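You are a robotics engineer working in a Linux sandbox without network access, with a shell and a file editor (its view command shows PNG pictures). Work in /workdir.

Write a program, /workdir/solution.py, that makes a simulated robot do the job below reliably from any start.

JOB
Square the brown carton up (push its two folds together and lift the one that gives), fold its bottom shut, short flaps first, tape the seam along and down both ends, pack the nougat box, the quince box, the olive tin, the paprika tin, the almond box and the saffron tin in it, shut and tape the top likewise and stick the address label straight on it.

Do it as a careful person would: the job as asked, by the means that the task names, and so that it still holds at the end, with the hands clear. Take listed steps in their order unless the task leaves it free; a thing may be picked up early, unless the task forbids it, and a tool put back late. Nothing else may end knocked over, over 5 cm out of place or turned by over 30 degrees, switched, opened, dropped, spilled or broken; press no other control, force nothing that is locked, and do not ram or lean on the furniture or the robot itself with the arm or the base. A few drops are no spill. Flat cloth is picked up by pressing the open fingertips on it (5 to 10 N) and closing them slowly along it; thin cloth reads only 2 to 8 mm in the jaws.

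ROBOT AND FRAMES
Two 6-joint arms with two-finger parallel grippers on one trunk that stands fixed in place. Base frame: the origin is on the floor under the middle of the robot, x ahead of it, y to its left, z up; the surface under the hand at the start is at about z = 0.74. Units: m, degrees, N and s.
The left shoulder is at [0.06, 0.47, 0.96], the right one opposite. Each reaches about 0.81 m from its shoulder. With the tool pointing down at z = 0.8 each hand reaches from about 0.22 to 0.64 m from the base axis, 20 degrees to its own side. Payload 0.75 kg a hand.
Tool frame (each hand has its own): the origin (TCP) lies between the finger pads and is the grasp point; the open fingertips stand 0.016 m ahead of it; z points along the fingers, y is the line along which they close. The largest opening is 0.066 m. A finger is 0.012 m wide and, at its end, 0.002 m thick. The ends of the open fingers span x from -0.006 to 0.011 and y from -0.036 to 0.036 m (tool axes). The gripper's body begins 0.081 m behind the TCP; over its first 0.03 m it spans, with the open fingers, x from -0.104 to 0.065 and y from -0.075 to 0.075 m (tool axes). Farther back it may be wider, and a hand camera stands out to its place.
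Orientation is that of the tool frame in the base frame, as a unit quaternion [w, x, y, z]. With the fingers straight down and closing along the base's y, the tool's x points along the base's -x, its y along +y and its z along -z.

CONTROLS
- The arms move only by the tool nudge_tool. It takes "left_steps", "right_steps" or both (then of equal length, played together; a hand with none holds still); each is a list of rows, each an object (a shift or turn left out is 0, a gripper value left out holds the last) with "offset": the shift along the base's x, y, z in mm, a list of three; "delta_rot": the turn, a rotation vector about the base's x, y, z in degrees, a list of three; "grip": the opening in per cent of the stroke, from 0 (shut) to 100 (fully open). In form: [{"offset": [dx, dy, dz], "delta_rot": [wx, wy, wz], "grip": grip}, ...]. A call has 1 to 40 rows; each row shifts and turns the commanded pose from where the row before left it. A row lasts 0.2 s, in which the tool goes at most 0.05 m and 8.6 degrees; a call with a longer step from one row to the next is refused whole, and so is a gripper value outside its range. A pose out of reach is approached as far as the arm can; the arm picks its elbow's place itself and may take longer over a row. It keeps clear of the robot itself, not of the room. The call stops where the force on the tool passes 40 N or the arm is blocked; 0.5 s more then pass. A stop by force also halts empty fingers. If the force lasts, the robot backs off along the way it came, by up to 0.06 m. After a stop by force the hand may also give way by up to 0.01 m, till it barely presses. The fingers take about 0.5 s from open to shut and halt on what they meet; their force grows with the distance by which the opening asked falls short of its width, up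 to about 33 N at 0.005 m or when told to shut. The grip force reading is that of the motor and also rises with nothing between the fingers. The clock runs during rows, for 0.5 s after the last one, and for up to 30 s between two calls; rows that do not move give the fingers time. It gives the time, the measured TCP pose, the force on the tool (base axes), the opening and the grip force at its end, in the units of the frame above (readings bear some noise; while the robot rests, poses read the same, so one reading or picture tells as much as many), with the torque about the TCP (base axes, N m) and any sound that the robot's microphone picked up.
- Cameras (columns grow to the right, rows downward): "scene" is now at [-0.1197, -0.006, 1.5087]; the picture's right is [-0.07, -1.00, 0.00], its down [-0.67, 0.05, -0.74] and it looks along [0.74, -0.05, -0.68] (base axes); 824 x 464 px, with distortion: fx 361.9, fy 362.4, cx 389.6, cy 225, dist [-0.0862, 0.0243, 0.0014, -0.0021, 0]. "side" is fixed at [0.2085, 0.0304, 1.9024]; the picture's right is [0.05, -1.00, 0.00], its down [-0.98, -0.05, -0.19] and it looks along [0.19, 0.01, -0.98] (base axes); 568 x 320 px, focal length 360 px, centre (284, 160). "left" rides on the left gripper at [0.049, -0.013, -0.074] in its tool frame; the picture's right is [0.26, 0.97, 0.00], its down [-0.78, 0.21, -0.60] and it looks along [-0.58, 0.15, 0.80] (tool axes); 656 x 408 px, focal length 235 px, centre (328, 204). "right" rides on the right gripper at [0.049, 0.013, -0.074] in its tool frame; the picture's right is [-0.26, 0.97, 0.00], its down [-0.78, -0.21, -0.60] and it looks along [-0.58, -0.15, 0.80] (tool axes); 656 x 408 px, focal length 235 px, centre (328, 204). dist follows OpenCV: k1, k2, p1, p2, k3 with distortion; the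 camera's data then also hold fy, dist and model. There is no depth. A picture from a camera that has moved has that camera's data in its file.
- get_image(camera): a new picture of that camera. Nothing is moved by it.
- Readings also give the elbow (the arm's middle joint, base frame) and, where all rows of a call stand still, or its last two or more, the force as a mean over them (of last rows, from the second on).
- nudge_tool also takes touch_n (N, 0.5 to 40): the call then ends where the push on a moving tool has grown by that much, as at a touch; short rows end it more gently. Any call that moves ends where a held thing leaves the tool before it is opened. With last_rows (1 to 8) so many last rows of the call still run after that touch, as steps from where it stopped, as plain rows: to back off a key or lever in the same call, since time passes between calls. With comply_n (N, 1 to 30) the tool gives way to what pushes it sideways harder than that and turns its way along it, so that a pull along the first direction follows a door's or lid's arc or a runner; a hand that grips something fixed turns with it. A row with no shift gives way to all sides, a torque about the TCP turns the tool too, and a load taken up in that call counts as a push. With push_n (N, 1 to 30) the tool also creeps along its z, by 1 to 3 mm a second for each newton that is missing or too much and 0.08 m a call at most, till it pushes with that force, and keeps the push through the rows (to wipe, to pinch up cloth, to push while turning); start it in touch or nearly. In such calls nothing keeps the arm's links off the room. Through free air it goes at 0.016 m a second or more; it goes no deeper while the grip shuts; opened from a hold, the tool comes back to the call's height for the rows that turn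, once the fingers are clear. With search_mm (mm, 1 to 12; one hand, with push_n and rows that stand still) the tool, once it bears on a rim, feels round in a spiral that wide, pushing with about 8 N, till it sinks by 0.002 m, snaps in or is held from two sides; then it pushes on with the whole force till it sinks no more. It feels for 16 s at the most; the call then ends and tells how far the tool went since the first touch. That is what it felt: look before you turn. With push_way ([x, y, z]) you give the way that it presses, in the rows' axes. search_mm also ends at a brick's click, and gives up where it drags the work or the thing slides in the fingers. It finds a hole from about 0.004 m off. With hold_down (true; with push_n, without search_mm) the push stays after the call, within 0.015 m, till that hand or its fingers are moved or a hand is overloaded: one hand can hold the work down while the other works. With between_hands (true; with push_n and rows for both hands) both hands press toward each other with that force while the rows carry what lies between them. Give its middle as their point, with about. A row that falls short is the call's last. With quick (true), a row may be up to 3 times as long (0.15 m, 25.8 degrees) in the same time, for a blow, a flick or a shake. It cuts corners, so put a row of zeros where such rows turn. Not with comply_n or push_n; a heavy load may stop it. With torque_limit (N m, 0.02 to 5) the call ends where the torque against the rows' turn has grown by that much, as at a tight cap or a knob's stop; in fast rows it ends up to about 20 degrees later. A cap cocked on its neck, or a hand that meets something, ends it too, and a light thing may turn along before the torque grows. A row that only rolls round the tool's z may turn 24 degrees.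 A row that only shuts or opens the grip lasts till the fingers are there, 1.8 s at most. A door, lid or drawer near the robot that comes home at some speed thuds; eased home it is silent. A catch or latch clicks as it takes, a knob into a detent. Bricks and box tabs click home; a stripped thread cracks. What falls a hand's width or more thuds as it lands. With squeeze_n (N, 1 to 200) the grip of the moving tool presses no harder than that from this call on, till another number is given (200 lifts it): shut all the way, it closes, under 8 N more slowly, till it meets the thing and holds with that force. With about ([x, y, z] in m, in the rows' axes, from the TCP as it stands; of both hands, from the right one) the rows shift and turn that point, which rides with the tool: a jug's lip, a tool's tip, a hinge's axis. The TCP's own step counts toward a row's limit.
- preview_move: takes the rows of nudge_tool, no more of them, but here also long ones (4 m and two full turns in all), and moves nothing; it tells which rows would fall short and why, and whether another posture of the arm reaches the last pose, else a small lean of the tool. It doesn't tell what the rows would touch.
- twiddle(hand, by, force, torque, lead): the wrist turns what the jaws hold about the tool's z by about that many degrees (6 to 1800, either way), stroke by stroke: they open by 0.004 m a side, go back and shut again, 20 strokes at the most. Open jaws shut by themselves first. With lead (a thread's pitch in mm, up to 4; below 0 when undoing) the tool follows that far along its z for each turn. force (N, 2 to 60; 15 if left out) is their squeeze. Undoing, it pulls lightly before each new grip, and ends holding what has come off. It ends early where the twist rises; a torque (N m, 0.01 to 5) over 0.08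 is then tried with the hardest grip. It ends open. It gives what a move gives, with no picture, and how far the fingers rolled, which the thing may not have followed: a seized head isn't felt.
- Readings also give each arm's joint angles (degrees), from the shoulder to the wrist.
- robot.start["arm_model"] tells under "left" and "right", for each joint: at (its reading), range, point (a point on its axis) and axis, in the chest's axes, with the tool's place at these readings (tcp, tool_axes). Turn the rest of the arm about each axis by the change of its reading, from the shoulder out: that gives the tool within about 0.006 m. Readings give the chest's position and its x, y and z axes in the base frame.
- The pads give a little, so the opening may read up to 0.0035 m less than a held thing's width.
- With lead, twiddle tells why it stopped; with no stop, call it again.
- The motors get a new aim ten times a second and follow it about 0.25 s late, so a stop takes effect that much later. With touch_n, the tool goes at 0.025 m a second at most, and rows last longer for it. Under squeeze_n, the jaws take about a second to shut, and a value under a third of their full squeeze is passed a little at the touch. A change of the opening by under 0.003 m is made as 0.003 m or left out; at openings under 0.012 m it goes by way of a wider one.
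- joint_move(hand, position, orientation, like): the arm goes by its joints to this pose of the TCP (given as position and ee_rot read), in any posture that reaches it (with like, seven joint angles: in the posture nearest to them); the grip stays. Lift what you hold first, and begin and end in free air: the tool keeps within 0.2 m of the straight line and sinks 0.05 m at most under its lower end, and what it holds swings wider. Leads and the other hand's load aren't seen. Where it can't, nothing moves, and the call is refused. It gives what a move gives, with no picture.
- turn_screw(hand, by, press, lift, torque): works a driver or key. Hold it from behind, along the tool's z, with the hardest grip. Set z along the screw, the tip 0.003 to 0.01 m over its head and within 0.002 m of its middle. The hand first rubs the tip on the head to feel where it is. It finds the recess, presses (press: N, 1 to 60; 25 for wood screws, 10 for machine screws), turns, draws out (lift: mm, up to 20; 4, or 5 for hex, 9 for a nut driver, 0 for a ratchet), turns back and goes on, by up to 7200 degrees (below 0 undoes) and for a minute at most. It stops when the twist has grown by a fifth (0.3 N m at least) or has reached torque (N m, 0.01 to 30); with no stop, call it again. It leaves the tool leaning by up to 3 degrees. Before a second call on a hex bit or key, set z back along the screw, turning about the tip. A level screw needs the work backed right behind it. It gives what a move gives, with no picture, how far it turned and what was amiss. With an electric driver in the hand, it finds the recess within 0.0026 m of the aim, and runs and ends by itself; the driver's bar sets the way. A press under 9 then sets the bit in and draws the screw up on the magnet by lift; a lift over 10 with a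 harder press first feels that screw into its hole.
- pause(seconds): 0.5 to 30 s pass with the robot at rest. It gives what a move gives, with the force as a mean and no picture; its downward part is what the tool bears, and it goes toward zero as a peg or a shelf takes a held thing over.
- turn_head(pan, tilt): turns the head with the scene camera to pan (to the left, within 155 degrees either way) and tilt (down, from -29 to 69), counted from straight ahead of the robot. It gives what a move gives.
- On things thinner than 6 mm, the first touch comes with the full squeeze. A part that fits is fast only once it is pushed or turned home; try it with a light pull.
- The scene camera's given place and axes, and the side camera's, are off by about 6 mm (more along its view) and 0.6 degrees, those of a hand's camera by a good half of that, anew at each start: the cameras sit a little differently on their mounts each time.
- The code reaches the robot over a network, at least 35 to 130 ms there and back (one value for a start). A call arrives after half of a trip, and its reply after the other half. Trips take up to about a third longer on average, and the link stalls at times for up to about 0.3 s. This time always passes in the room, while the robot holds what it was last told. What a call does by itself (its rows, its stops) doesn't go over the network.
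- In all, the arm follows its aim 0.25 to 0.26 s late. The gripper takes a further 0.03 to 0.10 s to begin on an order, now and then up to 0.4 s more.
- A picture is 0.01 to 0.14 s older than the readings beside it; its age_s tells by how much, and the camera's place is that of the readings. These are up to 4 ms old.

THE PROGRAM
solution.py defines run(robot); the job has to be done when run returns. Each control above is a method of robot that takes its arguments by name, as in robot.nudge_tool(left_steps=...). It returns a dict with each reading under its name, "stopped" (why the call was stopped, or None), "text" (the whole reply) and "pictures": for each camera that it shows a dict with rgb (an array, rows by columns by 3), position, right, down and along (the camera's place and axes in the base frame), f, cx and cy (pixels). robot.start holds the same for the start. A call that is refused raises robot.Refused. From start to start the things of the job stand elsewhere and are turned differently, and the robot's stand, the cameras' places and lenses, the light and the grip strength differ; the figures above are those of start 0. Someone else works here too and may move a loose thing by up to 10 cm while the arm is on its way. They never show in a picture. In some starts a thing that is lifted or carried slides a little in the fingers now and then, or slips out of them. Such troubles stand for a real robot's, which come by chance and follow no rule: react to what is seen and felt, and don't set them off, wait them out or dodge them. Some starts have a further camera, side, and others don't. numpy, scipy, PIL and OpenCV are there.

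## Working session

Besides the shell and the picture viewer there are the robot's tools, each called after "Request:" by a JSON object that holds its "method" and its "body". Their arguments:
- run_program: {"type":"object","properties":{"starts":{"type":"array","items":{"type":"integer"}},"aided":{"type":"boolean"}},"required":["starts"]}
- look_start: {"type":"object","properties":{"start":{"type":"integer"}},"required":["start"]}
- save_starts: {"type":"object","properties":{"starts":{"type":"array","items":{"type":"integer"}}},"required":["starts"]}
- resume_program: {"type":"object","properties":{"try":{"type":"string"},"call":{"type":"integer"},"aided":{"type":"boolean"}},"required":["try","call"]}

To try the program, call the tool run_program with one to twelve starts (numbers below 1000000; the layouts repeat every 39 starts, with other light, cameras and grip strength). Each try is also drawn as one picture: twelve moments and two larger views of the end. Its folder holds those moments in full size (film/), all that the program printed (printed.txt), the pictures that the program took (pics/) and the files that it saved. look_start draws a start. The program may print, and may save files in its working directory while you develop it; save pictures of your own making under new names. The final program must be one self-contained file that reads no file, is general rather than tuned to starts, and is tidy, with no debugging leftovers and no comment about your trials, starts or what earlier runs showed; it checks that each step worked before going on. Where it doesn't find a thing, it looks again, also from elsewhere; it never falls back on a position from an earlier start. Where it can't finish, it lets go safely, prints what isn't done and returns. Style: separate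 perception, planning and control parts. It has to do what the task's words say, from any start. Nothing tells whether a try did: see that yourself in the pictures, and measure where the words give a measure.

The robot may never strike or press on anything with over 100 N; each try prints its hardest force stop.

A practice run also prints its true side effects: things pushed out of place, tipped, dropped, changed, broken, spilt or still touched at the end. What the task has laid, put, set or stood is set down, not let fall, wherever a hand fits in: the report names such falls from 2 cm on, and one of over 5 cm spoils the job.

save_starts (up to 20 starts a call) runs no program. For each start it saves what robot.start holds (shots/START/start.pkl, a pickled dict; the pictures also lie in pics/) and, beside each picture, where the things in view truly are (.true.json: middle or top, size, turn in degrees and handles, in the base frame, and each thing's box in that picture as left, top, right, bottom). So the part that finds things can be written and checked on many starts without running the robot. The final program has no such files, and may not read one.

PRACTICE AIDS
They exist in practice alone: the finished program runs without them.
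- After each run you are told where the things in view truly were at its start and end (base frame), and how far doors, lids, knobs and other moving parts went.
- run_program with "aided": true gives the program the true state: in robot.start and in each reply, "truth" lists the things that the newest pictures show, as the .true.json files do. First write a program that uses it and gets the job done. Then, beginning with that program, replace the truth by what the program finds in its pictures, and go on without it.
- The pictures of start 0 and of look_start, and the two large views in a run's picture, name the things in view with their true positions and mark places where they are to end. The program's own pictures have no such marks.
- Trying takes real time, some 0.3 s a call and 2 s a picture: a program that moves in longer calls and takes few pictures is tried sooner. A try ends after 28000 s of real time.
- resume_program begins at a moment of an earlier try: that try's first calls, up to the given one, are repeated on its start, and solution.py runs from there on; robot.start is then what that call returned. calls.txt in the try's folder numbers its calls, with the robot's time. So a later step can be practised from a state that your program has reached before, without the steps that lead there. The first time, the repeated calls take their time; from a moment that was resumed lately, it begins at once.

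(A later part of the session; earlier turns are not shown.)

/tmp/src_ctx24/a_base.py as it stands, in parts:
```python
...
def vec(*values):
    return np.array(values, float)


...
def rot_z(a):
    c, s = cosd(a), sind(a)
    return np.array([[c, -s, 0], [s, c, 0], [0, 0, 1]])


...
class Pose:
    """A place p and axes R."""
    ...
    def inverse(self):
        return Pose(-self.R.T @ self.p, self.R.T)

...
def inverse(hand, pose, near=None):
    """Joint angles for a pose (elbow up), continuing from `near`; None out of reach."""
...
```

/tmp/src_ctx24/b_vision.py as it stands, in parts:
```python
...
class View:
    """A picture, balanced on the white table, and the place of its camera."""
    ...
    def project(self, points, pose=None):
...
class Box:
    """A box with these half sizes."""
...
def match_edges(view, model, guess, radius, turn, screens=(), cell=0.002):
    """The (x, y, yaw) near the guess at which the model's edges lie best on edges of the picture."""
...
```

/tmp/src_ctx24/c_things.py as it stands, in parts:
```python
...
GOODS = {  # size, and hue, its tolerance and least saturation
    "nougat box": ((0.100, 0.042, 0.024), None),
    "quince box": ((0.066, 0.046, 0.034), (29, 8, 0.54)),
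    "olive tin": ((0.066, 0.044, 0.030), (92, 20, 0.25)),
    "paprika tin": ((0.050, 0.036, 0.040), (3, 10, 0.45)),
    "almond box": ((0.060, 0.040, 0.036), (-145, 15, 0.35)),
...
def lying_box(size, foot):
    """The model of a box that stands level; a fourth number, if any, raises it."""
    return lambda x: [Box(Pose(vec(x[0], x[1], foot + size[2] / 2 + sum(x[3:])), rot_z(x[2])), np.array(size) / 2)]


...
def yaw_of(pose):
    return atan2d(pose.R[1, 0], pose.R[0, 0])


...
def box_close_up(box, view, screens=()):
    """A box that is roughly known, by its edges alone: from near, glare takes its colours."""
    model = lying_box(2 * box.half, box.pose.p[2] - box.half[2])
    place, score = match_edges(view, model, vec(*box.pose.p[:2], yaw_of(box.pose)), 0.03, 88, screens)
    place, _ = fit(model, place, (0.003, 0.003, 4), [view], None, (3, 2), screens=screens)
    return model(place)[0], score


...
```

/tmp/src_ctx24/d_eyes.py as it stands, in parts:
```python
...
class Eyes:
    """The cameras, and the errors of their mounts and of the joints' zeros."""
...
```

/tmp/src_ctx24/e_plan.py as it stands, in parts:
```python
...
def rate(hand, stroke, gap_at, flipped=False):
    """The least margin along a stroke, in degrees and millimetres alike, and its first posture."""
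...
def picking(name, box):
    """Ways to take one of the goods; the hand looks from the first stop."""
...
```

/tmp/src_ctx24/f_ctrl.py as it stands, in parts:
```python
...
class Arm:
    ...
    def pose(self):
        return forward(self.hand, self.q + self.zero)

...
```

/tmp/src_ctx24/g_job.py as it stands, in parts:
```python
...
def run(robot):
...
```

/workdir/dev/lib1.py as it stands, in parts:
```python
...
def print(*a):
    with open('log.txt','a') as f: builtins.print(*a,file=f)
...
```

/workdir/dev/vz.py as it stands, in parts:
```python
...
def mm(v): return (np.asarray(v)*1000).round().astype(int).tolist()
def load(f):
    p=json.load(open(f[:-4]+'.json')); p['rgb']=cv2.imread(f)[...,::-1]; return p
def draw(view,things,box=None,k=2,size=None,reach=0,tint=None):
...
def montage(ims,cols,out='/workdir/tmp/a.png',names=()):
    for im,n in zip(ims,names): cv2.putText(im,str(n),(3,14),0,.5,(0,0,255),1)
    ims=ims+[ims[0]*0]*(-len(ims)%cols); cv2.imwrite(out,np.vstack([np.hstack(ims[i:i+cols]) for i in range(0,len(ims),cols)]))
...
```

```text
truly, at the start (base frame, m): brown carton middle [0.412, 0.083, 0.742], turned -61.0 degrees; nougat box middle [0.474, 0.36, 0.762], turned 111.0 degrees; brown carton inside top [0.375, 0.063, 0.813], turned -61.0 degrees; quince box middle [0.567, 0.34, 0.767], turned 111.0 degrees; olive tin middle [0.53, 0.438, 0.765], turned 111.0 degrees; paprika tin middle [0.645, 0.36, 0.77], turned 111.0 degrees; almond box middle [0.605, 0.466, 0.768], turned 111.0 degrees; saffron tin middle [0.685, 0.436, 0.762], turned 111.0 degrees; address label middle [0.463, -0.442, 0.815], turned -64.0 degrees; brown carton left bottom flap middle [0.325, 0.075, 0.748], turned to 0.0 degrees (shut 90.0, open 0.0); brown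 carton front bottom flap middle [0.339, 0.043, 0.742], turned to 0.0 degrees (shut 90.0, open 0.0); brown carton back bottom flap middle [0.405, -0.08, 0.751], turned to 0.0 degrees (shut 90.0, open 0.0); brown carton left wall middle [0.396, 0.113, 0.748], turned to 2.0 degrees (shut 90.0, open 0.0); brown carton back wall middle [0.479, -0.04, 0.751], turned to 178.0 degrees (shut 90.0, open 0.0); brown carton left top flap middle [0.466, 0.152, 0.748], turned to 0.0 degrees (shut 90.0, open 0.0); brown carton front top flap middle [0.486, 0.123, 0.742], turned to 0.0 degrees (shut 90.0, open 0.0)
truly, at the end (base frame, m): brown carton middle [0.335, 0.016, 0.79], turned 28.0 degrees; nougat box middle [0.419, -0.025, 0.759], turned -64.0 degrees; brown carton inside top [0.368, -0.047, 0.748], turned 28.0 degrees; quince box middle [0.384, -0.078, 0.76], turned 118.0 degrees; olive tin middle [0.308, -0.056, 0.762], turned -60.0 degrees; paprika tin middle [0.349, -0.013, 0.763], turned 119.0 degrees; almond box middle [0.383, -0.076, 0.795], turned 118.0 degrees; saffron tin middle [0.346, -0.012, 0.795], turned 123.0 degrees; address label middle [0.383, -0.077, 0.84], turned -60.0 degrees; label feeder middle [0.497, -0.425, 0.777], turned -64.0 degrees; goods board middle [0.567, 0.396, 0.745], turned 111.0 degrees; green tape gun middle [0.457, -0.247, 0.769], turned -5.0 degrees
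truly, parts that move: brown carton left bottom flap turns from 90 (shut) to 0 (open) degrees: 0 at the start, 0 to 139.8 on the way, 89.7 at the end; brown carton front bottom flap turns from 90 (shut) to 0 (open) degrees: 0 at the start, -2.6 to 90.6 on the way, 90 at the end; brown carton back bottom flap turns from 90 (shut) to 0 (open) degrees: 0 at the start, -9.7 to 90.7 on the way, 90 at the end; brown carton left wall turns from 90 (shut) to 0 (open) degrees: 2 at the start, 2 to 135 on the way, 89.8 at the end; brown carton back wall turns from 90 (shut) to 0 (open) degrees: 178 at the start, 45 to 178 on the way, 90.2 at the end; brown carton left top flap turns from 90 (shut) to 0 (open) degrees: 0 at the start, 0 to 139.3 on the way, 92.5 at the end; brown carton front top flap turns from 90 (shut) to 0 (open) degrees: 0 at the start, -121.1 to 90.6 on the way, 90.5 at the end; brown carton back top flap turns from 90 (shut) to 0 (open) degrees: 0 at the start, -126.6 to 90.6 on the way, 90.5 at the end

start 503: the program ran to its end; ended at 776 s after 370 calls; force stops 0; side effects: none; picture: runs/136_start503/film.png
truly, at the start (base frame, m): brown carton middle [0.365, 0.212, 0.742], turned -77.0 degrees; nougat box middle [0.397, 0.609, 0.762], turned 4.0 degrees; brown carton inside top [0.324, 0.202, 0.813], turned -77.0 degrees; quince box middle [0.351, 0.526, 0.767], turned 4.0 degrees; olive tin middle [0.454, 0.533, 0.765], turned 4.0 degrees; paprika tin middle [0.346, 0.446, 0.77], turned 4.0 degrees; almond box middle [0.46, 0.453, 0.768], turned 4.0 degrees; saffron tin middle [0.407, 0.386, 0.762], turned 4.0 degrees; address label middle [0.431, -0.337, 0.815], turned -123.0 degrees; brown carton back bottom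 flap middle [0.316, 0.056, 0.751], turned to 0.0 degrees (shut 90.0, open 0.0); brown carton back wall middle [0.397, 0.076, 0.751], turned to 178.0 degrees (shut 90.0, open 0.0); brown carton front bottom flap middle [0.283, 0.192, 0.742], turned to 0.0 degrees (shut 90.0, open 0.0); goods board middle [0.404, 0.51, 0.745], turned 4.0 degrees; brown carton back top flap middle [0.479, 0.095, 0.751], turned to 0.0 degrees (shut 90.0, open 0.0); green tape gun middle [0.426, -0.142, 0.769], turned -13.0 degrees; brown carton left bottom flap middle [0.279, 0.228, 0.748], turned to 0.0 degrees (shut 90.0, open 0.0)
truly, at the end (base frame, m): brown carton middle [0.36, 0.104, 0.79], turned 32.0 degrees; nougat box middle [0.449, 0.072, 0.759], turned 121.0 degrees; brown carton inside top [0.399, 0.043, 0.748], turned 32.0 degrees; quince box middle [0.414, 0.018, 0.761], turned 124.0 degrees; olive tin middle [0.454, 0.533, 0.765], turned 4.0 degrees; paprika tin middle [0.346, 0.446, 0.77], turned 4.0 degrees; almond box middle [0.46, 0.453, 0.768], turned 4.0 degrees; saffron tin middle [0.407, 0.386, 0.762], turned 4.0 degrees; address label middle [0.431, -0.337, 0.815], turned -123.0 degrees; goods board middle [0.404, 0.51, 0.745], turned 4.0 degrees; label feeder middle [0.463, -0.358, 0.777], turned -123.0 degrees; brown carton front top flap middle [0.342, 0.132, 0.85], turned to -70.1 degrees (shut 90.0, open 0.0); green tape gun middle [0.434, -0.219, 0.769], turned 16.0 degrees; brown carton right top flap middle [0.489, 0.101, 0.87], turned to -0.0 degrees (shut 90.0, open 0.0)
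truly, parts that move: brown carton back bottom flap turns from 90 (shut) to 0 (open) degrees: 0 at the start, -9.2 to 90.6 on the way, 90.4 at the end; brown carton back wall turns from 90 (shut) to 0 (open) degrees: 178 at the start, 45 to 178 on the way, 90.7 at the end; brown carton front bottom flap turns from 90 (shut) to 0 (open) degrees: 0 at the start, -3.7 to 90.6 on the way, 90.4 at the end; brown carton back top flap turns from 90 (shut) to 0 (open) degrees: 0 at the start, -134.2 to 2.6 on the way, -77.6 at the end; brown carton left bottom flap turns from 90 (shut) to 0 (open) degrees: 0 at the start, 0 to 141.3 on the way, 90.4 at the end; brown carton left wall turns from 90 (shut) to 0 (open) degrees: 2 at the start, 2 to 135 on the way, 89.3 at the end; brown carton left top flap turns from 90 (shut) to 0 (open) degrees: 0 at the start, 0 to 0 on the way, 0 at the end; brown carton front top flap turns from 90 (shut) to 0 (open) degrees: 0 at the start, -120.5 to 1.7 on the way, -70.1 at the end
Stopped because the left arm does not reach [0.441 0.536 0.808]. Not done: packing the goods, folding the top shut, taping the top, sticking the label on, putting the tape gun back.
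```

```bash
cd /workdir && export PYTHONPATH=dev:tmp:$PYTHONPATH OMP_NUM_THREADS=1 && for s in 493 503; do ls runs/136_start$s/pics/*.png | sed 's/.*\///' | sort -n | tail -n +60 | sed 's/_\(.\).*/\1/' | tr '\n' ' '; echo; done; grep -n "does not reach" src/*.py; grep -n "^def picking" -A32 src/e_plan.py; grep -n "^STOWAGE" -B3 -A12 src/e_plan.py;  grep -n "^def stowing" -A22 src/e_plan.py; tail -22 runs/136_start503/calls.txt | tr '\n' ';'
```

```text
247s 249s 251s 271r 273s 274s 276r 279l 284s 290s 295s 309s 310s 313s 325s 326s 328l 333l 338s 347l 351l 356s 364l 366l 371l 379s 381l 383l 385l 387l 390l 403s 405l 407l 409l 411l 415l 420s 428l 430l 435l 440s 442s 449s 457s 465l 467l 472l 477s 486s 498s 499s 502s 514s 515s 518s 530s 531s 534s 546s 547s 
270s 272s 293r 295s 296s 298r 301l 308s 319s 324s 337s 338s 341s 353s 354s 356l 358l 362l 367s 376l 378l 384s 393l 
src/f_ctrl.py:90:                raise Failure(f"the {self.hand} arm does not reach {pose.p.round(3)}")
518:def picking(name, box):
519-    """Ways to take one of the goods; the hand looks from the first stop."""
520-    ways = []
521-    for turn in (0, 180):
522-        tool = box.pose @ Pose(0 * Z, rot_z(turn)) @ goods_grip(name, box.half)
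523-        tips = tool @ (Z * TIP)
524-        leant = at_tips(tips, frame(within_reach("left", tips, tool.R[:, 2]), y=tool.R[:, 1]))
525-        ways.append((tool.gap(leant)[1], [stop(leant + Z * z) for z in (0.085, 0.034, 0, 0.03, 0.09)]))
526-    return [stroke for _, stroke in sorted(ways, key=lambda way: way[0])]
527-
528-
529-def tipping(box, tool, home):
530-    """Ways to lean a box that the tool has taken past its balance, so that it lies down at home; it is let go at stop 2."""
531-    grip, strokes = box.pose.inverse() @ tool, []
532-    for turn, side in itertools.product((0, 180, 90, 270, 45, 135, 225, 315), (1, -1)):
533-        R = home.pose.R @ rot_z(turn)
534-        edge = home.pose.p - R[:, 1] * side * box.half[2] + Z * (0.002 - home.half[2])
535-        down = Pose(edge, R @ rot_x(-47 * side)) @ Pose(box.half * (0, -side, 1), np.eye(3)) @ grip
536-        back = down - down.R[:, 2] * 0.045
537-        strokes.append([stop(p) for p in (down + Z * 0.08, down + Z * 0.015, down, back, back + Z * 0.06)])
538-    return strokes
539-
540-
541-def stowing(name, half, carton, spot, piles):
542-    """Goods at the ends go in leaning, so that the hand clears the short flaps; they are let go at stop 3."""
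543-    along, across = spot
544-    middle = carton.middle * (1, 1, 0) + carton.u * along + carton.w * across + Z * (TABLE + piles[spot] + half[2])
545-    grip, place, tilt = goods_grip(name, half), Pose(middle, rot_z(carton.yaw + 90)), 17 * np.sign(along)
546-    rise = 0.004 + half[2] * (cosd(tilt) - 1) + half[1] * abs(sind(tilt))
547-    down = (place.turned(rot(carton.w, -tilt), place.p) + Z * rise) @ grip
548-    over = (place - carton.u * along * 0.9 - carton.w * across * 0.15 + Z * (rise + 0.045)) @ grip
549-    top = over + Z * (0.96 - over.p[2]) + carton.w * max(-across, 0)
550-    return [stop(p) for p in (top, over, down + Z * 0.034, down, down + Z * 0.02, over + Z * 0.01, top)]
494-    return stroke
495-
496-
497:STOWAGE = {  # its spot, along and across the carton; where along its length it is gripped
498-    "nougat box": ((0.055, -0.004), 0), "quince box": ((0, -0.032), 0.012), "olive tin": ((-0.056, 0.022), -0.012),
499-    "paprika tin": ((0, 0.041), -0.01), "almond box": ((0, -0.032), 0.008), "saffron tin": ((0, 0.041), -0.004),
500-}
501-EMPTY = {spot: 2 * CARD if spot[0] else CARD for spot, _ in STOWAGE.values()}  # how high the pile on each spot is
502-
503-
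504-def too_tall(name, box):
505-    """Whether it stands on a face on which the flaps would not shut over it."""
506-    return 2 * box.half[2] > GOODS[name][0][2] + 0.0125
507-
508-
509-def goods_grip(name, half):
541:def stowing(name, half, carton, spot, piles):
542-    """Goods at the ends go in leaning, so that the hand clears the short flaps; they are let go at stop 3."""
543-    along, across = spot
544-    middle = carton.middle * (1, 1, 0) + carton.u * along + carton.w * across + Z * (TABLE + piles[spot] + half[2])
545-    grip, place, tilt = goods_grip(name, half), Pose(middle, rot_z(carton.yaw + 90)), 17 * np.sign(along)
546-    rise = 0.004 + half[2] * (cosd(tilt) - 1) + half[1] * abs(sind(tilt))
547-    down = (place.turned(rot(carton.w, -tilt), place.p) + Z * rise) @ grip
548-    over = (place - carton.u * along * 0.9 - carton.w * across * 0.15 + Z * (rise + 0.045)) @ grip
549-    top = over + Z * (0.96 - over.p[2]) + carton.w * max(-across, 0)
550-    return [stop(p) for p in (top, over, down + Z * 0.034, down, down + Z * 0.02, over + Z * 0.01, top)]
551-
552-
553-def label_pinch(skew):
554-    """Where fingers that come at this angle to its length hold the label: at its free end, or at a corner of that."""
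555-    return vec(-0.034, -0.019 * np.sign(skew) * (abs(skew) > 35), 0)
556-
557-
558-def peeling(label):
559-    """Ways to pinch the label and peel it off; it is pinched at stop 2. Steeper fingers would squeeze it out."""
560-    way, strokes = label.pose.R[:, 0], []
561-    for skew, pitch, side in itertools.product((0, 14, -14, 60, 75, -75), (35, 25), (1, -1)):
562-        coming = rot_z(skew) @ way
563-        tool = at_tips(label.pose @ label_pinch(skew), frame(leaning(coming, 90 - pitch), y=side * Z))
349 733.2 s get_image;350 735.8 s nudge_tool;351 735.8 s get_image;352 738.1 s nudge_tool;353 739.8 s nudge_tool;354 741.4 s nudge_tool;355 750.0 s nudge_tool;356 751.0 s nudge_tool;357 751.0 s get_image;358 752.0 s nudge_tool;359 752.7 s nudge_tool;360 753.5 s nudge_tool;361 755.6 s nudge_tool;362 757.4 s nudge_tool;363 758.3 s nudge_tool;364 760.9 s nudge_tool;365 765.6 s nudge_tool;366 765.7 s get_image;367 768.1 s nudge_tool;368 769.0 s nudge_tool;369 770.4 s nudge_tool;370 776.2 s nudge_tool;
```

```bash
cd /workdir && sed -n 1,215p src/f_ctrl.py
```

```text
# ======================================================================================
# Control: soft arms with friction, aimed so that they come to rest where wanted
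# ======================================================================================

FRICTION_BAND = vec(0.27, 0.28, 0.33, 0.17, 0.17, 0.39)
COMPLIANCE = vec(0.8, 0.26, 0.27, 1.0, 0.45, 3.0)  # degrees per N m
ROWS_PER_CALL = 40
WRIST_BEND = 12
NO_PUSH = np.zeros(6)


class Arm:
    """What is known of one arm: its readings, their zero errors, and what it was last told."""

    def __init__(self, hand, reply):
        self.hand = hand
        self.zero = np.zeros(6)
        self.read(reply)
        self.resync()

    def read(self, reply):
        h = self.hand
        coarse = np.delete(np.array(reply[h + "_joint angles"], float), 2)
        fine = inverse(h, told_tool(h, reply), coarse)
        self.q = fine if fine is not None and np.abs(fine - coarse).max() < 0.15 else coarse
        self.force = np.array(reply[h + "_ft_force"], float)
        self.torque = np.array(reply[h + "_ft_torque"], float)
        self.opening = reply[h + "_gripper_width"]

    def resync(self):
        """Takes the arm's present place for the one that is wanted."""
        self.wanted = self.q.copy()
        self.way = np.zeros(6)
        self.aim = self.q - self.sag(self.q)
        self.push, self.extra = NO_PUSH, np.zeros(6)
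        self.doubt = 1.0

    @property
    def pose(self):
        return forward(self.hand, self.q + self.zero)

    @property
    def goal(self):
        return forward(self.hand, self.wanted + self.zero)

    @property
    def shortfall(self):
        return self.goal.p - self.pose.p

    @property
    def twist(self):
        """The torque about the tool's z, which has little friction in it."""
        return self.torque @ self.pose.R[:, 2]

    @property
    def blocked(self):
        """Whether the tool feels more than friction explains."""
        return norm(self.force + self.push[:3]) > 11

    @property
    def overload(self):
        """How many times harder than foreseen the tool pushes, going by how far the arm lags."""
        give = self.give(self.wanted, self.push)[:3]
        return 1 + (self.wanted - self.q)[:3] @ give / (give @ give + 0.05)

    def sag(self, q):
        """How far the arm's weight bends each joint."""
        tool, elbow, wrist, axes = arm_chain(self.hand, q)
        middle = wrist + 0.1 * tool.R[:, 2]
        shoulder = SHOULDER[self.hand]

        def lever(joint, origin, point):
            return cross(axes[joint], point - origin)[2]

        return -vec(0, 1.9 * lever(1, shoulder, elbow) + 1.7 * lever(1, shoulder, middle),
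                    2.0 * lever(2, elbow, middle), 5.3 * lever(3, wrist, middle), 3.0 * lever(4, wrist, middle), 0)

    def give(self, q, push):
        """How far each joint yields while the tool exerts this force and torque."""
        tool, elbow, wrist, axes = arm_chain(self.hand, q)
        origins = (SHOULDER[self.hand], SHOULDER[self.hand], elbow, wrist, wrist, wrist)
        return COMPLIANCE * [axis @ (cross(tool.p - o, push[:3]) + push[3:]) for axis, o in zip(axes, origins)]

    def joints_along(self, poses):
        path, q = [], self.wanted + self.zero
        for pose in poses:
            q = inverse(self.hand, pose, q)
            if joint_margin(q) < -2:
                raise Failure(f"the {self.hand} arm does not reach {pose.p.round(3)}")
            path.append(q - self.zero)
        return path

    def row_to(self, q):
        """The row that brings the joints to q, ahead of them by their friction, sag and load."""
        q = np.clip(q, JOINT_RANGE[:, 0] + 1, JOINT_RANGE[:, 1] - 1)
        sag = self.sag(q)
        self.way = np.clip(self.way + (q - self.wanted) / 0.1, -1, 1)
        aim = q - sag + self.way * (FRICTION_BAND + 0.45 * np.abs(sag)) + self.give(q, self.push) + self.extra
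        aim = np.clip(aim, JOINT_RANGE[:, 0] - 1, JOINT_RANGE[:, 1] + 1)
        old, new = forward(self.hand, self.aim), forward(self.hand, aim)
        self.wanted, self.aim = q, aim
        return {"offset": ((new.p - old.p) * 1000).tolist(), "delta_rot": to_rotvec(new.R @ old.R.T).tolist()}

    def learn(self, gain):
        """In free air, what is left between wanted and read tells where the aim truly is."""
        if self.blocked:
            return
        self.aim = self.aim + max(gain, self.doubt) * np.clip(self.q - self.wanted, -3, 3)
        self.doubt *= 0.5


class Body:
    """Moves both arms through true poses."""

    def __init__(self, robot):
        self.robot = robot
        self.arms = {h: Arm(h, robot.start) for h in HANDS}
        self.left, self.right = self.arms["left"], self.arms["right"]
        self.reply = robot.start

    def take(self, reply):
        self.reply = reply
        for arm in self.arms.values():
            arm.read(reply)
        return reply

    def send(self, rows, **options):
        """Plays rows; False if a force or an obstacle stopped them."""
        count = len(next(iter(rows.values())))
        for first in range(0, count, ROWS_PER_CALL):
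            steps = {h + "_steps": r[first:first + ROWS_PER_CALL] for h, r in rows.items()}
            reply = self.take(self.robot.nudge_tool(**steps, **options))
            if reply["stopped"]:
                break
        return self.followed(reply, rows)

    def move(self, paths, push=None, step=0.032, turn=6.0, **options):
        """paths: for each hand a pose or a list of poses, passed in step with the other hand's.

        push: for each hand what the tool is to exert there (likewise one or a list); else it stays.
        """
        def listed(item):
            return item if isinstance(item, list) else [item]

        stops = {h: listed(p) for h, p in paths.items()}
        pushes = {h: [np.r_[f, 0, 0, 0][:6] for f in listed((push or {}).get(h, self.arms[h].push))] for h in paths}
        last = {h: (self.arms[h].goal, self.arms[h].push) for h in paths}
        poses, loads = {h: [] for h in paths}, {h: [] for h in paths}
        for i in range(max(map(len, [*stops.values(), *pushes.values()]))):
            ahead = {h: (stops[h][min(i, len(stops[h]) - 1)], pushes[h][min(i, len(pushes[h]) - 1)]) for h in paths}
            gaps = np.array([(*last[h][0].gap(ahead[h][0]), norm(ahead[h][1] - last[h][1])) for h in paths])
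            count = max(1, int(np.ceil((gaps / (step, turn, 4.0)).max() - 1e-6)))
            for h, part in itertools.product(paths, np.arange(1, count + 1) / count):
                poses[h].append(last[h][0].towards(ahead[h][0], part))
                loads[h].append(last[h][1] + (ahead[h][1] - last[h][1]) * part)
            last = ahead
        return self.play({h: self.arms[h].joints_along(poses[h]) for h in paths}, loads, **options)

    def play(self, joints, loads=None, grip=None, free=True, rest=0, **options):
        """free: the move ends in free air, so that what contact added to the aim is dropped."""
        rows = {h: [] for h in joints}
        for h, path in joints.items():
            arm = self.arms[h]
            for i, q in enumerate(path):
                arm.push = loads[h][i] if loads else arm.push
                arm.extra = arm.extra * (1 - free / min(3 - min(i, 2), len(path) - i))
                rows[h].append(arm.row_to(q))
            rows[h] += [{} for _ in range(rest)]
        rows = within_limits(rows)
        for h, opening in (grip or {}).items():
            rows[h][0]["grip"] = float(np.clip(opening / 0.066 * 100, 0, 100))
        done = self.send(rows, **options)
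        if done and free:
            for h in joints:
                self.arms[h].learn(0.35)
        return done

    def insist(self, *hands, gain=1.0, limit=2.0):
        """Against something springy: leads the aim further by what the joints still lack."""
        for h in hands:
            arm = self.arms[h]
            arm.extra = arm.extra + gain * np.clip(arm.wanted - arm.q, -limit, limit)
        return self.play({h: [self.arms[h].wanted] for h in hands}, free=False)

    def travel(self, routes, **options):
        """Goes by the joints through a list of true joint angles for each hand."""
        paths = {}
        for h, stops in routes.items():
            arm, paths[h] = self.arms[h], []
            start = arm.wanted
            for end in np.array(stops) - arm.zero:
                if start[4] * end[4] < 0:
                    middle = start + (end - start) * np.clip(start[4] / (start[4] - end[4]), 0.3, 0.7)
                    middle[4] = np.sign(start[4]) * WRIST_BEND
                    if not (self.play({h: paths[h] + joint_path(h, start, middle)}) and self.bend_over(h)):
                        return False
                    start, paths[h] = arm.wanted, []
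                start, paths[h] = end, paths[h] + joint_path(h, start, end)
        count = max(map(len, paths.values()))
        return self.play({h: path + path[-1:] * (count - len(path)) for h, path in paths.items()}, **options)

    def bend_over(self, hand):
        """Bends the wrist through straight to its other side, which rows cannot be trusted to do."""
        arm = self.arms[hand]
        arm.row_to(arm.wanted * vec(1, 1, 1, 1, -1, 1))
        aim = forward(hand, arm.aim)
        try:
            reply = self.robot.joint_move(hand=hand, position=aim.p.tolist(), like=np.insert(arm.aim, 2, 0).tolist(),
                                          orientation=np.roll(Rotation.from_matrix(aim.R).as_quat(), 1).tolist())
        except self.robot.Refused:
            arm.resync()
            return False
        return self.followed(self.take(reply), [hand])
```

```bash
cd /workdir && export PYTHONPATH=dev:tmp:$PYTHONPATH OMP_NUM_THREADS=1 && cat > tmp/p1.py <<'E'
from vz import *
ims=[];names=[]
for a in sys.argv[1:]:
    if '_' in a: run=a; continue
    f,=glob.glob('runs/%s/pics/%s_*.png'%(run,a)); w=View('scene' if 'scene' in f else 'x',load(f)); u=w.project(vec(.42,.12,.82))
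    ims.append(draw(w,[],box=(u[0]-150,u[1]-95,u[0]+150,u[1]+95) if 'scene' in f else (0,0,656,408),size=(380,238))); names.append(run[-3:]+' '+a)
montage(ims,4,names=names)
E
python3 tmp/p1.py 136_start493 356 371 379 381 383 390 403 405 420 440 442 457 486 547 136_start503 384 393; grep -n "^def best_stroke" -A28 src/e_plan.py; grep -n "^def most_like" -A6 src/e_plan.py; grep -n "^def within_reach" -A14 src/e_plan.py; grep -n "^def joint_margin" -A4 src/*.py; sed -n 509,516p src/e_plan.py; grep -n "^GOODS" -A8 src/c_things.py
```

```text
115:def best_stroke(hand, strokes, gap_at, near, flips=(False,), enough=12):
116-    """The margin, index and first posture of the best of these strokes; earlier ones are preferred."""
117-    rated = [(*rate(hand, stroke, gap_at, flipped), i) for i, stroke in enumerate(strokes) for flipped in flips]
118-    margin, q, i = max(rated, key=lambda r: -99 if r[1] is None else
119-                       min(r[0], enough) - 0.01 * np.abs(r[1] - near).max() - 3 * r[2] / len(strokes))
120-    return margin, i, q
121-
122-
123-def most_like(stroke, strokes):
124-    return min(strokes, key=lambda other: sum(np.dot(stroke[i][0].gap(other[i][0]), (500, 1)) for i in (0, -1)))
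125-
126-
127-def leaning(toward, tilt):
128-    """The direction that points down, and by tilt toward a level direction."""
129-    return -Z * cosd(tilt) + toward * sind(tilt)
130-
131-
132-def within_reach(hand, point, z):
133-    """z, leant away from the shoulder till the wrist is well within reach."""
134-    away = unit((point - SHOULDER[hand]) * (1, 1, 0))
135-    for _ in range(60):
136-        if norm(point - z * (HAND_LENGTH + TIP) - SHOULDER[hand]) < 0.575:
137-            break
138-        z = unit(z + away * 0.02)
139-    return z
140-
141-
142-def at_edge(point, R, x):
143-    """The tool's pose that has this point on the fingertips' end, so far along the tool's x."""
123:def most_like(stroke, strokes):
124-    return min(strokes, key=lambda other: sum(np.dot(stroke[i][0].gap(other[i][0]), (500, 1)) for i in (0, -1)))
125-
126-
127-def leaning(toward, tilt):
128-    """The direction that points down, and by tilt toward a level direction."""
129-    return -Z * cosd(tilt) + toward * sind(tilt)
132:def within_reach(hand, point, z):
133-    """z, leant away from the shoulder till the wrist is well within reach."""
134-    away = unit((point - SHOULDER[hand]) * (1, 1, 0))
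135-    for _ in range(60):
136-        if norm(point - z * (HAND_LENGTH + TIP) - SHOULDER[hand]) < 0.575:
137-            break
138-        z = unit(z + away * 0.02)
139-    return z
140-
141-
142-def at_edge(point, R, x):
143-    """The tool's pose that has this point on the fingertips' end, so far along the tool's x."""
144-    return Pose(point - R @ vec(x, 0, TIP), R)
145-
146-
src/a_base.py:186:def joint_margin(q):
src/a_base.py-187-    if q is None:
src/a_base.py-188-        return -99.0
src/a_base.py-189-    return float((np.minimum(q - JOINT_RANGE[:, 0], JOINT_RANGE[:, 1] - q) + JOINT_SLACK).min())
src/a_base.py-190-
def goods_grip(name, half):
    return at_tips(vec(STOWAGE[name][1], 0, max(half[2] - 0.022, 0.008 - half[2])), frame(leaning(-X, 12), x=X))


def goods_load(name, half):
    """Balls round one of the goods in the hand."""
    return np.array([[*(goods_grip(name, half).inverse() @ (X * side * (half[0] - half[1]))), norm(half[1:])] for side in (-1, 1)])

154:GOODS = {  # size, and hue, its tolerance and least saturation
155-    "nougat box": ((0.100, 0.042, 0.024), None),
156-    "quince box": ((0.066, 0.046, 0.034), (29, 8, 0.54)),
157-    "olive tin": ((0.066, 0.044, 0.030), (92, 20, 0.25)),
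158-    "paprika tin": ((0.050, 0.036, 0.040), (3, 10, 0.45)),
159-    "almond box": ((0.060, 0.040, 0.036), (-145, 15, 0.35)),
160-    "saffron tin": ((0.042, 0.034, 0.024), (50, 7, 0.55)),
161-}
162-BOARD = vec(0.2, 0.3, 0.01)
```

View /workdir/tmp/a.png

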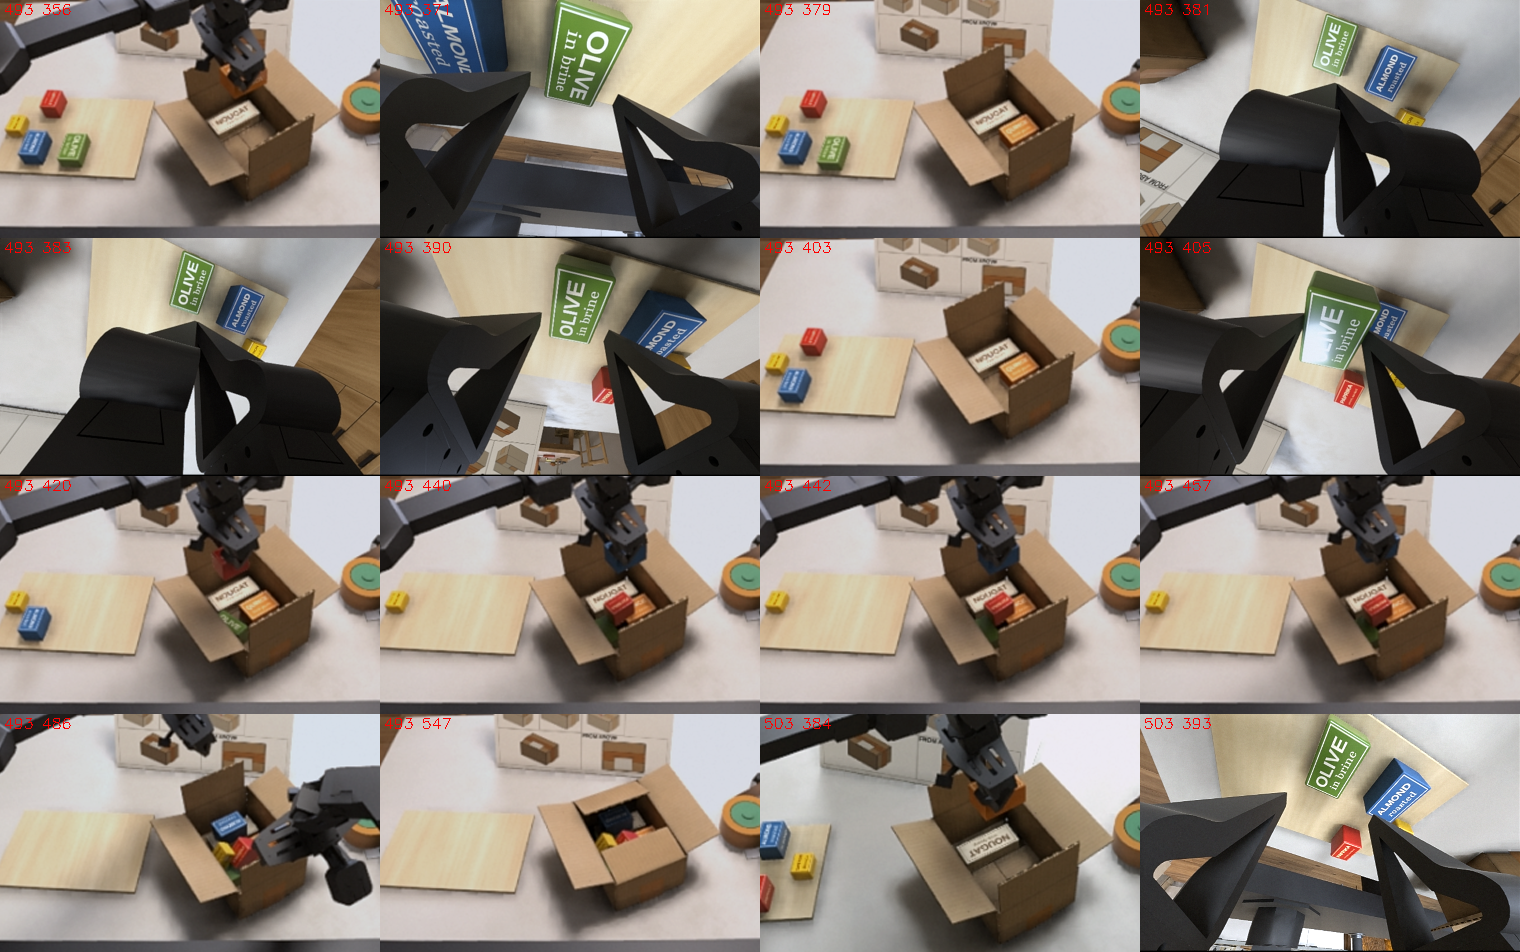

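```bash
cd /workdir && export PYTHONPATH=dev:tmp:$PYTHONPATH OMP_NUM_THREADS=1 && sed -n 92,114p src/e_plan.py; grep -n "^JOINT_RANGE\|^JOINT_SLACK" src/a_base.py; sed -n 163,290p src/c_things.py; cat > tmp/p2.py <<'E'
from vz import *
for yaw in (-4,0,4,8,12):
  b=Box(Pose(vec(.454,.533,.765),rot_z(yaw)),vec(*GOODS['olive tin'][0])/2)
  for s in picking('olive tin',b):
    m,q=rate('left',s,lambda p:1,False); print(yaw,round(m,1),q is not None and q.round(),end=' | ')
  print()
E
python3 tmp/p2.py
```

```text
def wrench(force, lever=(0, 0, 0)):
    """A force that the tool exerts at this offset from the TCP, with its torque."""
    return np.r_[force, cross(lever, force)]


def stop(pose, force=0 * Z):
    return pose, wrench(force, pose.R[:, 2] * TIP)


def rate(hand, stroke, gap_at, flipped=False):
    """The least margin along a stroke, in degrees and millimetres alike, and its first posture."""
    q = inverse(hand, stroke[0][0])
    postures = [flip(q) if flipped and q is not None else q]
    for pose, _ in stroke[1:]:
        postures.append(None if postures[-1] is None else inverse(hand, pose, postures[-1]))
    if postures[-1] is None:
        return -99.0, None
    joints = min(min(joint_margin(q), abs(q[4]) - 10, q[2] - 30) for q in postures)
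    joints -= 25 * (min(map(joint_margin, postures)) < -1.5)
    return min(joints, 1000 * gap_at(postures), *(1000 * platform_gap(pose) for pose, _ in stroke)), postures[0]


129:JOINT_RANGE = np.array([[-175, 175], [-104, 70], [2, 178], [-175, 175], [-105, 126], [-175, 175]], float)
130:JOINT_SLACK = vec(0, 0, 0, 0, 0, 7)  # a roll that falls so far short does no harm


def lying_box(size, foot):
    """The model of a box that stands level; a fourth number, if any, raises it."""
    return lambda x: [Box(Pose(vec(x[0], x[1], foot + size[2] / 2 + sum(x[3:])), rot_z(x[2])), np.array(size) / 2)]


def pale_wood(view):
    return view.tint(41, 7, 0.12, 0.31)


def lettered_cream(view):
    """Pale, with dark lettering near."""
    stroke = disc(max(2, 0.007 * view.focal[0] / (view.pose.p[2] - TABLE)))
    paper = cv2.morphologyEx(view.rgb, cv2.MORPH_CLOSE, stroke)
    light = paper.max(2)
    pale = ramp((light - paper.min(2)) / (light + 0.03), 0.19, 0.11) * ramp(light, 0.6, 0.8)
    ink = ramp((paper - view.rgb).mean(2) / (light + 0.03), 0.08, 0.2) * cv2.erode(pale, disc(1))
    return np.float32(pale * ramp(cv2.blur(cv2.dilate(ink, stroke), (2 * len(stroke) - 1,) * 2), 0.05, 0.4))


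def goods_tint(name, view):
    colour = GOODS[name][1]
    return colour and view.tint(*colour)


def yaw_of(pose):
    return atan2d(pose.R[1, 0], pose.R[0, 0])


def find_goods(name, view, middle, radius, foot, size=None, on=None):
    """One of the goods as a box, and how sure that is."""
    size, tint = GOODS[name][0] if size is None else size, goods_tint(name, view)
    model = lying_box(size, foot)
    sought = lying_box((*size[:2], 0), foot + size[2]) if tint is None else model
    likeness, place = lettered_cream(view) if tint is None else tint, middle
    for span in (radius, 0.02):
        place, score = match(view, likeness, sought, vec(*place[:2], foot + size[2]), span, range(0, 180, 6), 0.002, on=on)
    place, backing = fit(model, place, (0.005, 0.005, 6), [view], lambda view: tint, (4, 3, 2))
    return model(place)[0], min(2 * score, 0.3 + backing)


def box_close_up(box, view, screens=()):
    """A box that is roughly known, by its edges alone: from near, glare takes its colours."""
    model = lying_box(2 * box.half, box.pose.p[2] - box.half[2])
    place, score = match_edges(view, model, vec(*box.pose.p[:2], yaw_of(box.pose)), 0.03, 88, screens)
    place, _ = fit(model, place, (0.003, 0.003, 4), [view], None, (3, 2), screens=screens)
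    return model(place)[0], score


def find_moved_goods(name, box, view, before, middle):
    """Where one of the goods has got to since the view before: its old place, if no other shows a change."""
    colour = GOODS[name][1]
    likeness = ramp(np.abs(cv2.blur(view.rgb - before.rgb, (3, 3))).max(2), 0.04, 0.1) * before.clear
    if colour:
        likeness = likeness * view.tint(colour[0], colour[1] + 8, 0.65 * colour[2])
    likeness = cv2.fillConvexPoly(np.float32(likeness), cv2.convexHull(np.int32(view.project(box.corners()))), 0.5)
    place = middle
    for span in (0.4, 0.03):
        place, _ = match(view, likeness, lying_box(2 * box.half, TABLE + 0.005), vec(*place[:2], TABLE + 0.02), span,
                         range(0, 180, 15), 0.004)
    return place


def foot_at(place, board):
    """The height of what a thing stands on there."""
    return TABLE + BOARD[2] * (board.distance(vec(*place[:2], TABLE + BOARD[2])[None])[0] < 0.002)


def box_on_any_face(name, place, board, overview, views, screens):
    """One of the goods that lies about here, as two close views and the overview agree on it, and how sure that is."""
    long, wide, high = GOODS[name][0]
    found = []
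    for size in ((long, wide, high), (long, high, wide), (max(wide, high), min(wide, high), long)):
        rough = find_goods(name, overview, place, 0.08, foot_at(place, board), size)[0].pose.p
        for x in (place, vec(*rough[:2], 0))[:1 + (norm(rough[:2] - place[:2]) > 0.012)]:
            model = lying_box(size, foot_at(x, board))
            (box, first), (other, second) = (box_close_up(model(x)[0], view, screens) for view in views)
            _, third = match_edges(overview, model, vec(*box.pose.p[:2], yaw_of(box.pose)), 0.004, 4, screens)
            taken = any(screen.distance(box.pose.p[None])[0] < 0.003 for screen in screens)
            found.append((box, (first + second + third) / 3 - 10 * norm(box.pose.p - other.pose.p) - 0.3 * taken))
    return max(found, key=lambda item: item[1])


def find_board(view):
    model = lying_box(BOARD, TABLE)
    wares = np.max([goods_tint(name, view) for name in GOODS if GOODS[name][1]], axis=0)
    likeness = np.maximum(pale_wood(view), 0.8 * wares)
    place, score = match(view, likeness, model, vec(0.48, 0.38, TABLE), 0.25, range(0, 180, 5), 0.005)
    place, _ = fit(model, place, (0.01, 0.01, 5), [view], pale_wood, (5, 3))
    return model(place), 2 * score


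ROLLER = 0.012
GUN_HEIGHT = TABLE + 0.029
GUN_CENTRE = vec(-0.141, 0.049, 0)
GUN_BALLS = np.array([(0, 0, 0, 0.027), (-0.041, 0.015, 0, 0.034), (-0.105, 0.058, 0, 0.06), (-0.161, 0.032, 0, 0.035)]
                     + [(x, 0.032, 0, 0.019) for x in (-0.21, -0.245, -0.28)])


def gun_parts(pose):
    """The hub, handle and roll of the tape gun: its origin is in the roller, x to the nose, y to the roll."""
    def at(*place):
        return pose @ Pose(vec(*place), np.eye(3))

    return [Cylinder(at(-0.105, 0.058, 0), 0.038, 0.0255), Box(at(-0.229, 0.032, 0), (0.0645, 0.009, 0.0155)),
            Cylinder(at(-0.105, 0.058, 0), 0.054, 0.025)]


def whole_gun(pose):
    return gun_parts(pose) + [Box(pose @ Pose(vec(-0.086, 0.009, 0), np.eye(3)), (0.098, 0.025, 0.029))]


def lying_gun(x):
    """The gun's pose on the table, from the place of its middle."""
    return Pose(vec(x[0], x[1], GUN_HEIGHT), rot_z(x[2])) @ Pose(-GUN_CENTRE, np.eye(3))


def gun_green(view):
    return view.tint(145, 25, 0.17)


def gun_colours(view):
    return np.maximum(gun_green(view), view.tint(30, 9, 0.46))


def find_gun(view, middle, radius):
    def greens(x):
-4 12.3 [ -8.  24.  98.  -3.  70. 169.] | -4 16.5 [-10.  14. 114.   4.  41. -17.] | 
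0 9.1 [ -8.  24.  98.  -2.  70. 172.] | 0 16.2 [-10.  14. 114.   3.  41. -12.] | 
4 16.0 [-10.  14. 114.   2.  40.  -7.] | 4 6.0 [ -9.  24.  98.  -1.  71. 176.] | 
8 2.9 [ -9.  24.  98.  -0.  71. 179.] | 8 15.9 [ -9.  14. 114.   0.  40.  -1.] | 
12 4.3 [  -9.   24.   98.    1.   71. -178.] | 12 15.9 [ -9.  14. 114.  -1.  40.   4.] | 
```

```bash
cd /workdir && export PYTHONPATH=dev:tmp:$PYTHONPATH OMP_NUM_THREADS=1 && grep -n "^def inverse" -A32 src/a_base.py | tail -16; cat > tmp/p3.py <<'E'
from vz import *
w=View('left',load('runs/136_start503/pics/393_left.png'))
b=Box(Pose(vec(.454,.533,.765),rot_z(4)),vec(*GOODS['olive tin'][0])/2)
r,s=box_close_up(b,w); print(mm(r.pose.p),yaw_of(r.pose),s)
E=Eyes(pickle.load(open('shots/0/start.pkl','rb'))); print(inverse('left',w.told@E.mounts['left'].inverse()).round())
d='runs/136_start493/pics/'; ov=View('scene',load(d+'379_scene.png')); V=[View('left',load(d+'%d_left.png'%i)) for i in (381,383,385,387,390)]
for size in ((.066,.044,.03),(.066,.03,.044),(.044,.03,.066)):
    m=lying_box(size,.75); R=[box_close_up(m(vec(.376,.359,0))[0],v) for v in V]
    print(mm(size),*['%s %.2f'%(mm(b.pose.p[:2]),s) for b,s in R],match_edges(ov,m,vec(.376,.359,-4),.02,8)[1].round(2))
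E
python3 tmp/p3.py
```

```text
171-
172-
173-def flip(q):
174-    """The wrist's other posture for the same pose."""
175-    return wrap(q * vec(1, 1, 1, 1, -1, 1) + vec(0, 0, 0, 180, 0, 180))
176-
177-
178-def joint_path(hand, start, end):
179-    """Even steps by the joints."""
180-    marks = [forward(hand, start + (end - start) * k / 4) for k in range(5)]
181-    longest = max(max(np.array(m.gap(n)) / (0.036, 6.5)) for m, n in zip(marks, marks[1:]))
182-    count = int(np.ceil(max(4 * longest, np.abs(end - start).max() / 9, 1e-6)))
183-    return [start + (end - start) * (k + 1) / count for k in range(count)]
184-
185-
186-def joint_margin(q):
[453, 530, 765] 5.010058174025024 0.603309319620046
[ -11.   24.   97.    3.   70. -174.]
[66, 44, 30] [361, 350] 0.69 [356, 353] 0.75 [356, 358] 0.46 [362, 360] 0.67 [364, 363] 0.59 0.87
[66, 30, 44] [397, 349] 0.55 [365, 352] 0.65 [402, 350] 0.36 [359, 357] 0.46 [361, 357] 0.54 0.68
[44, 30, 66] [371, 359] 0.66 [365, 351] 0.85 [368, 357] 0.47 [357, 356] 0.60 [377, 349] 0.52 0.41
```

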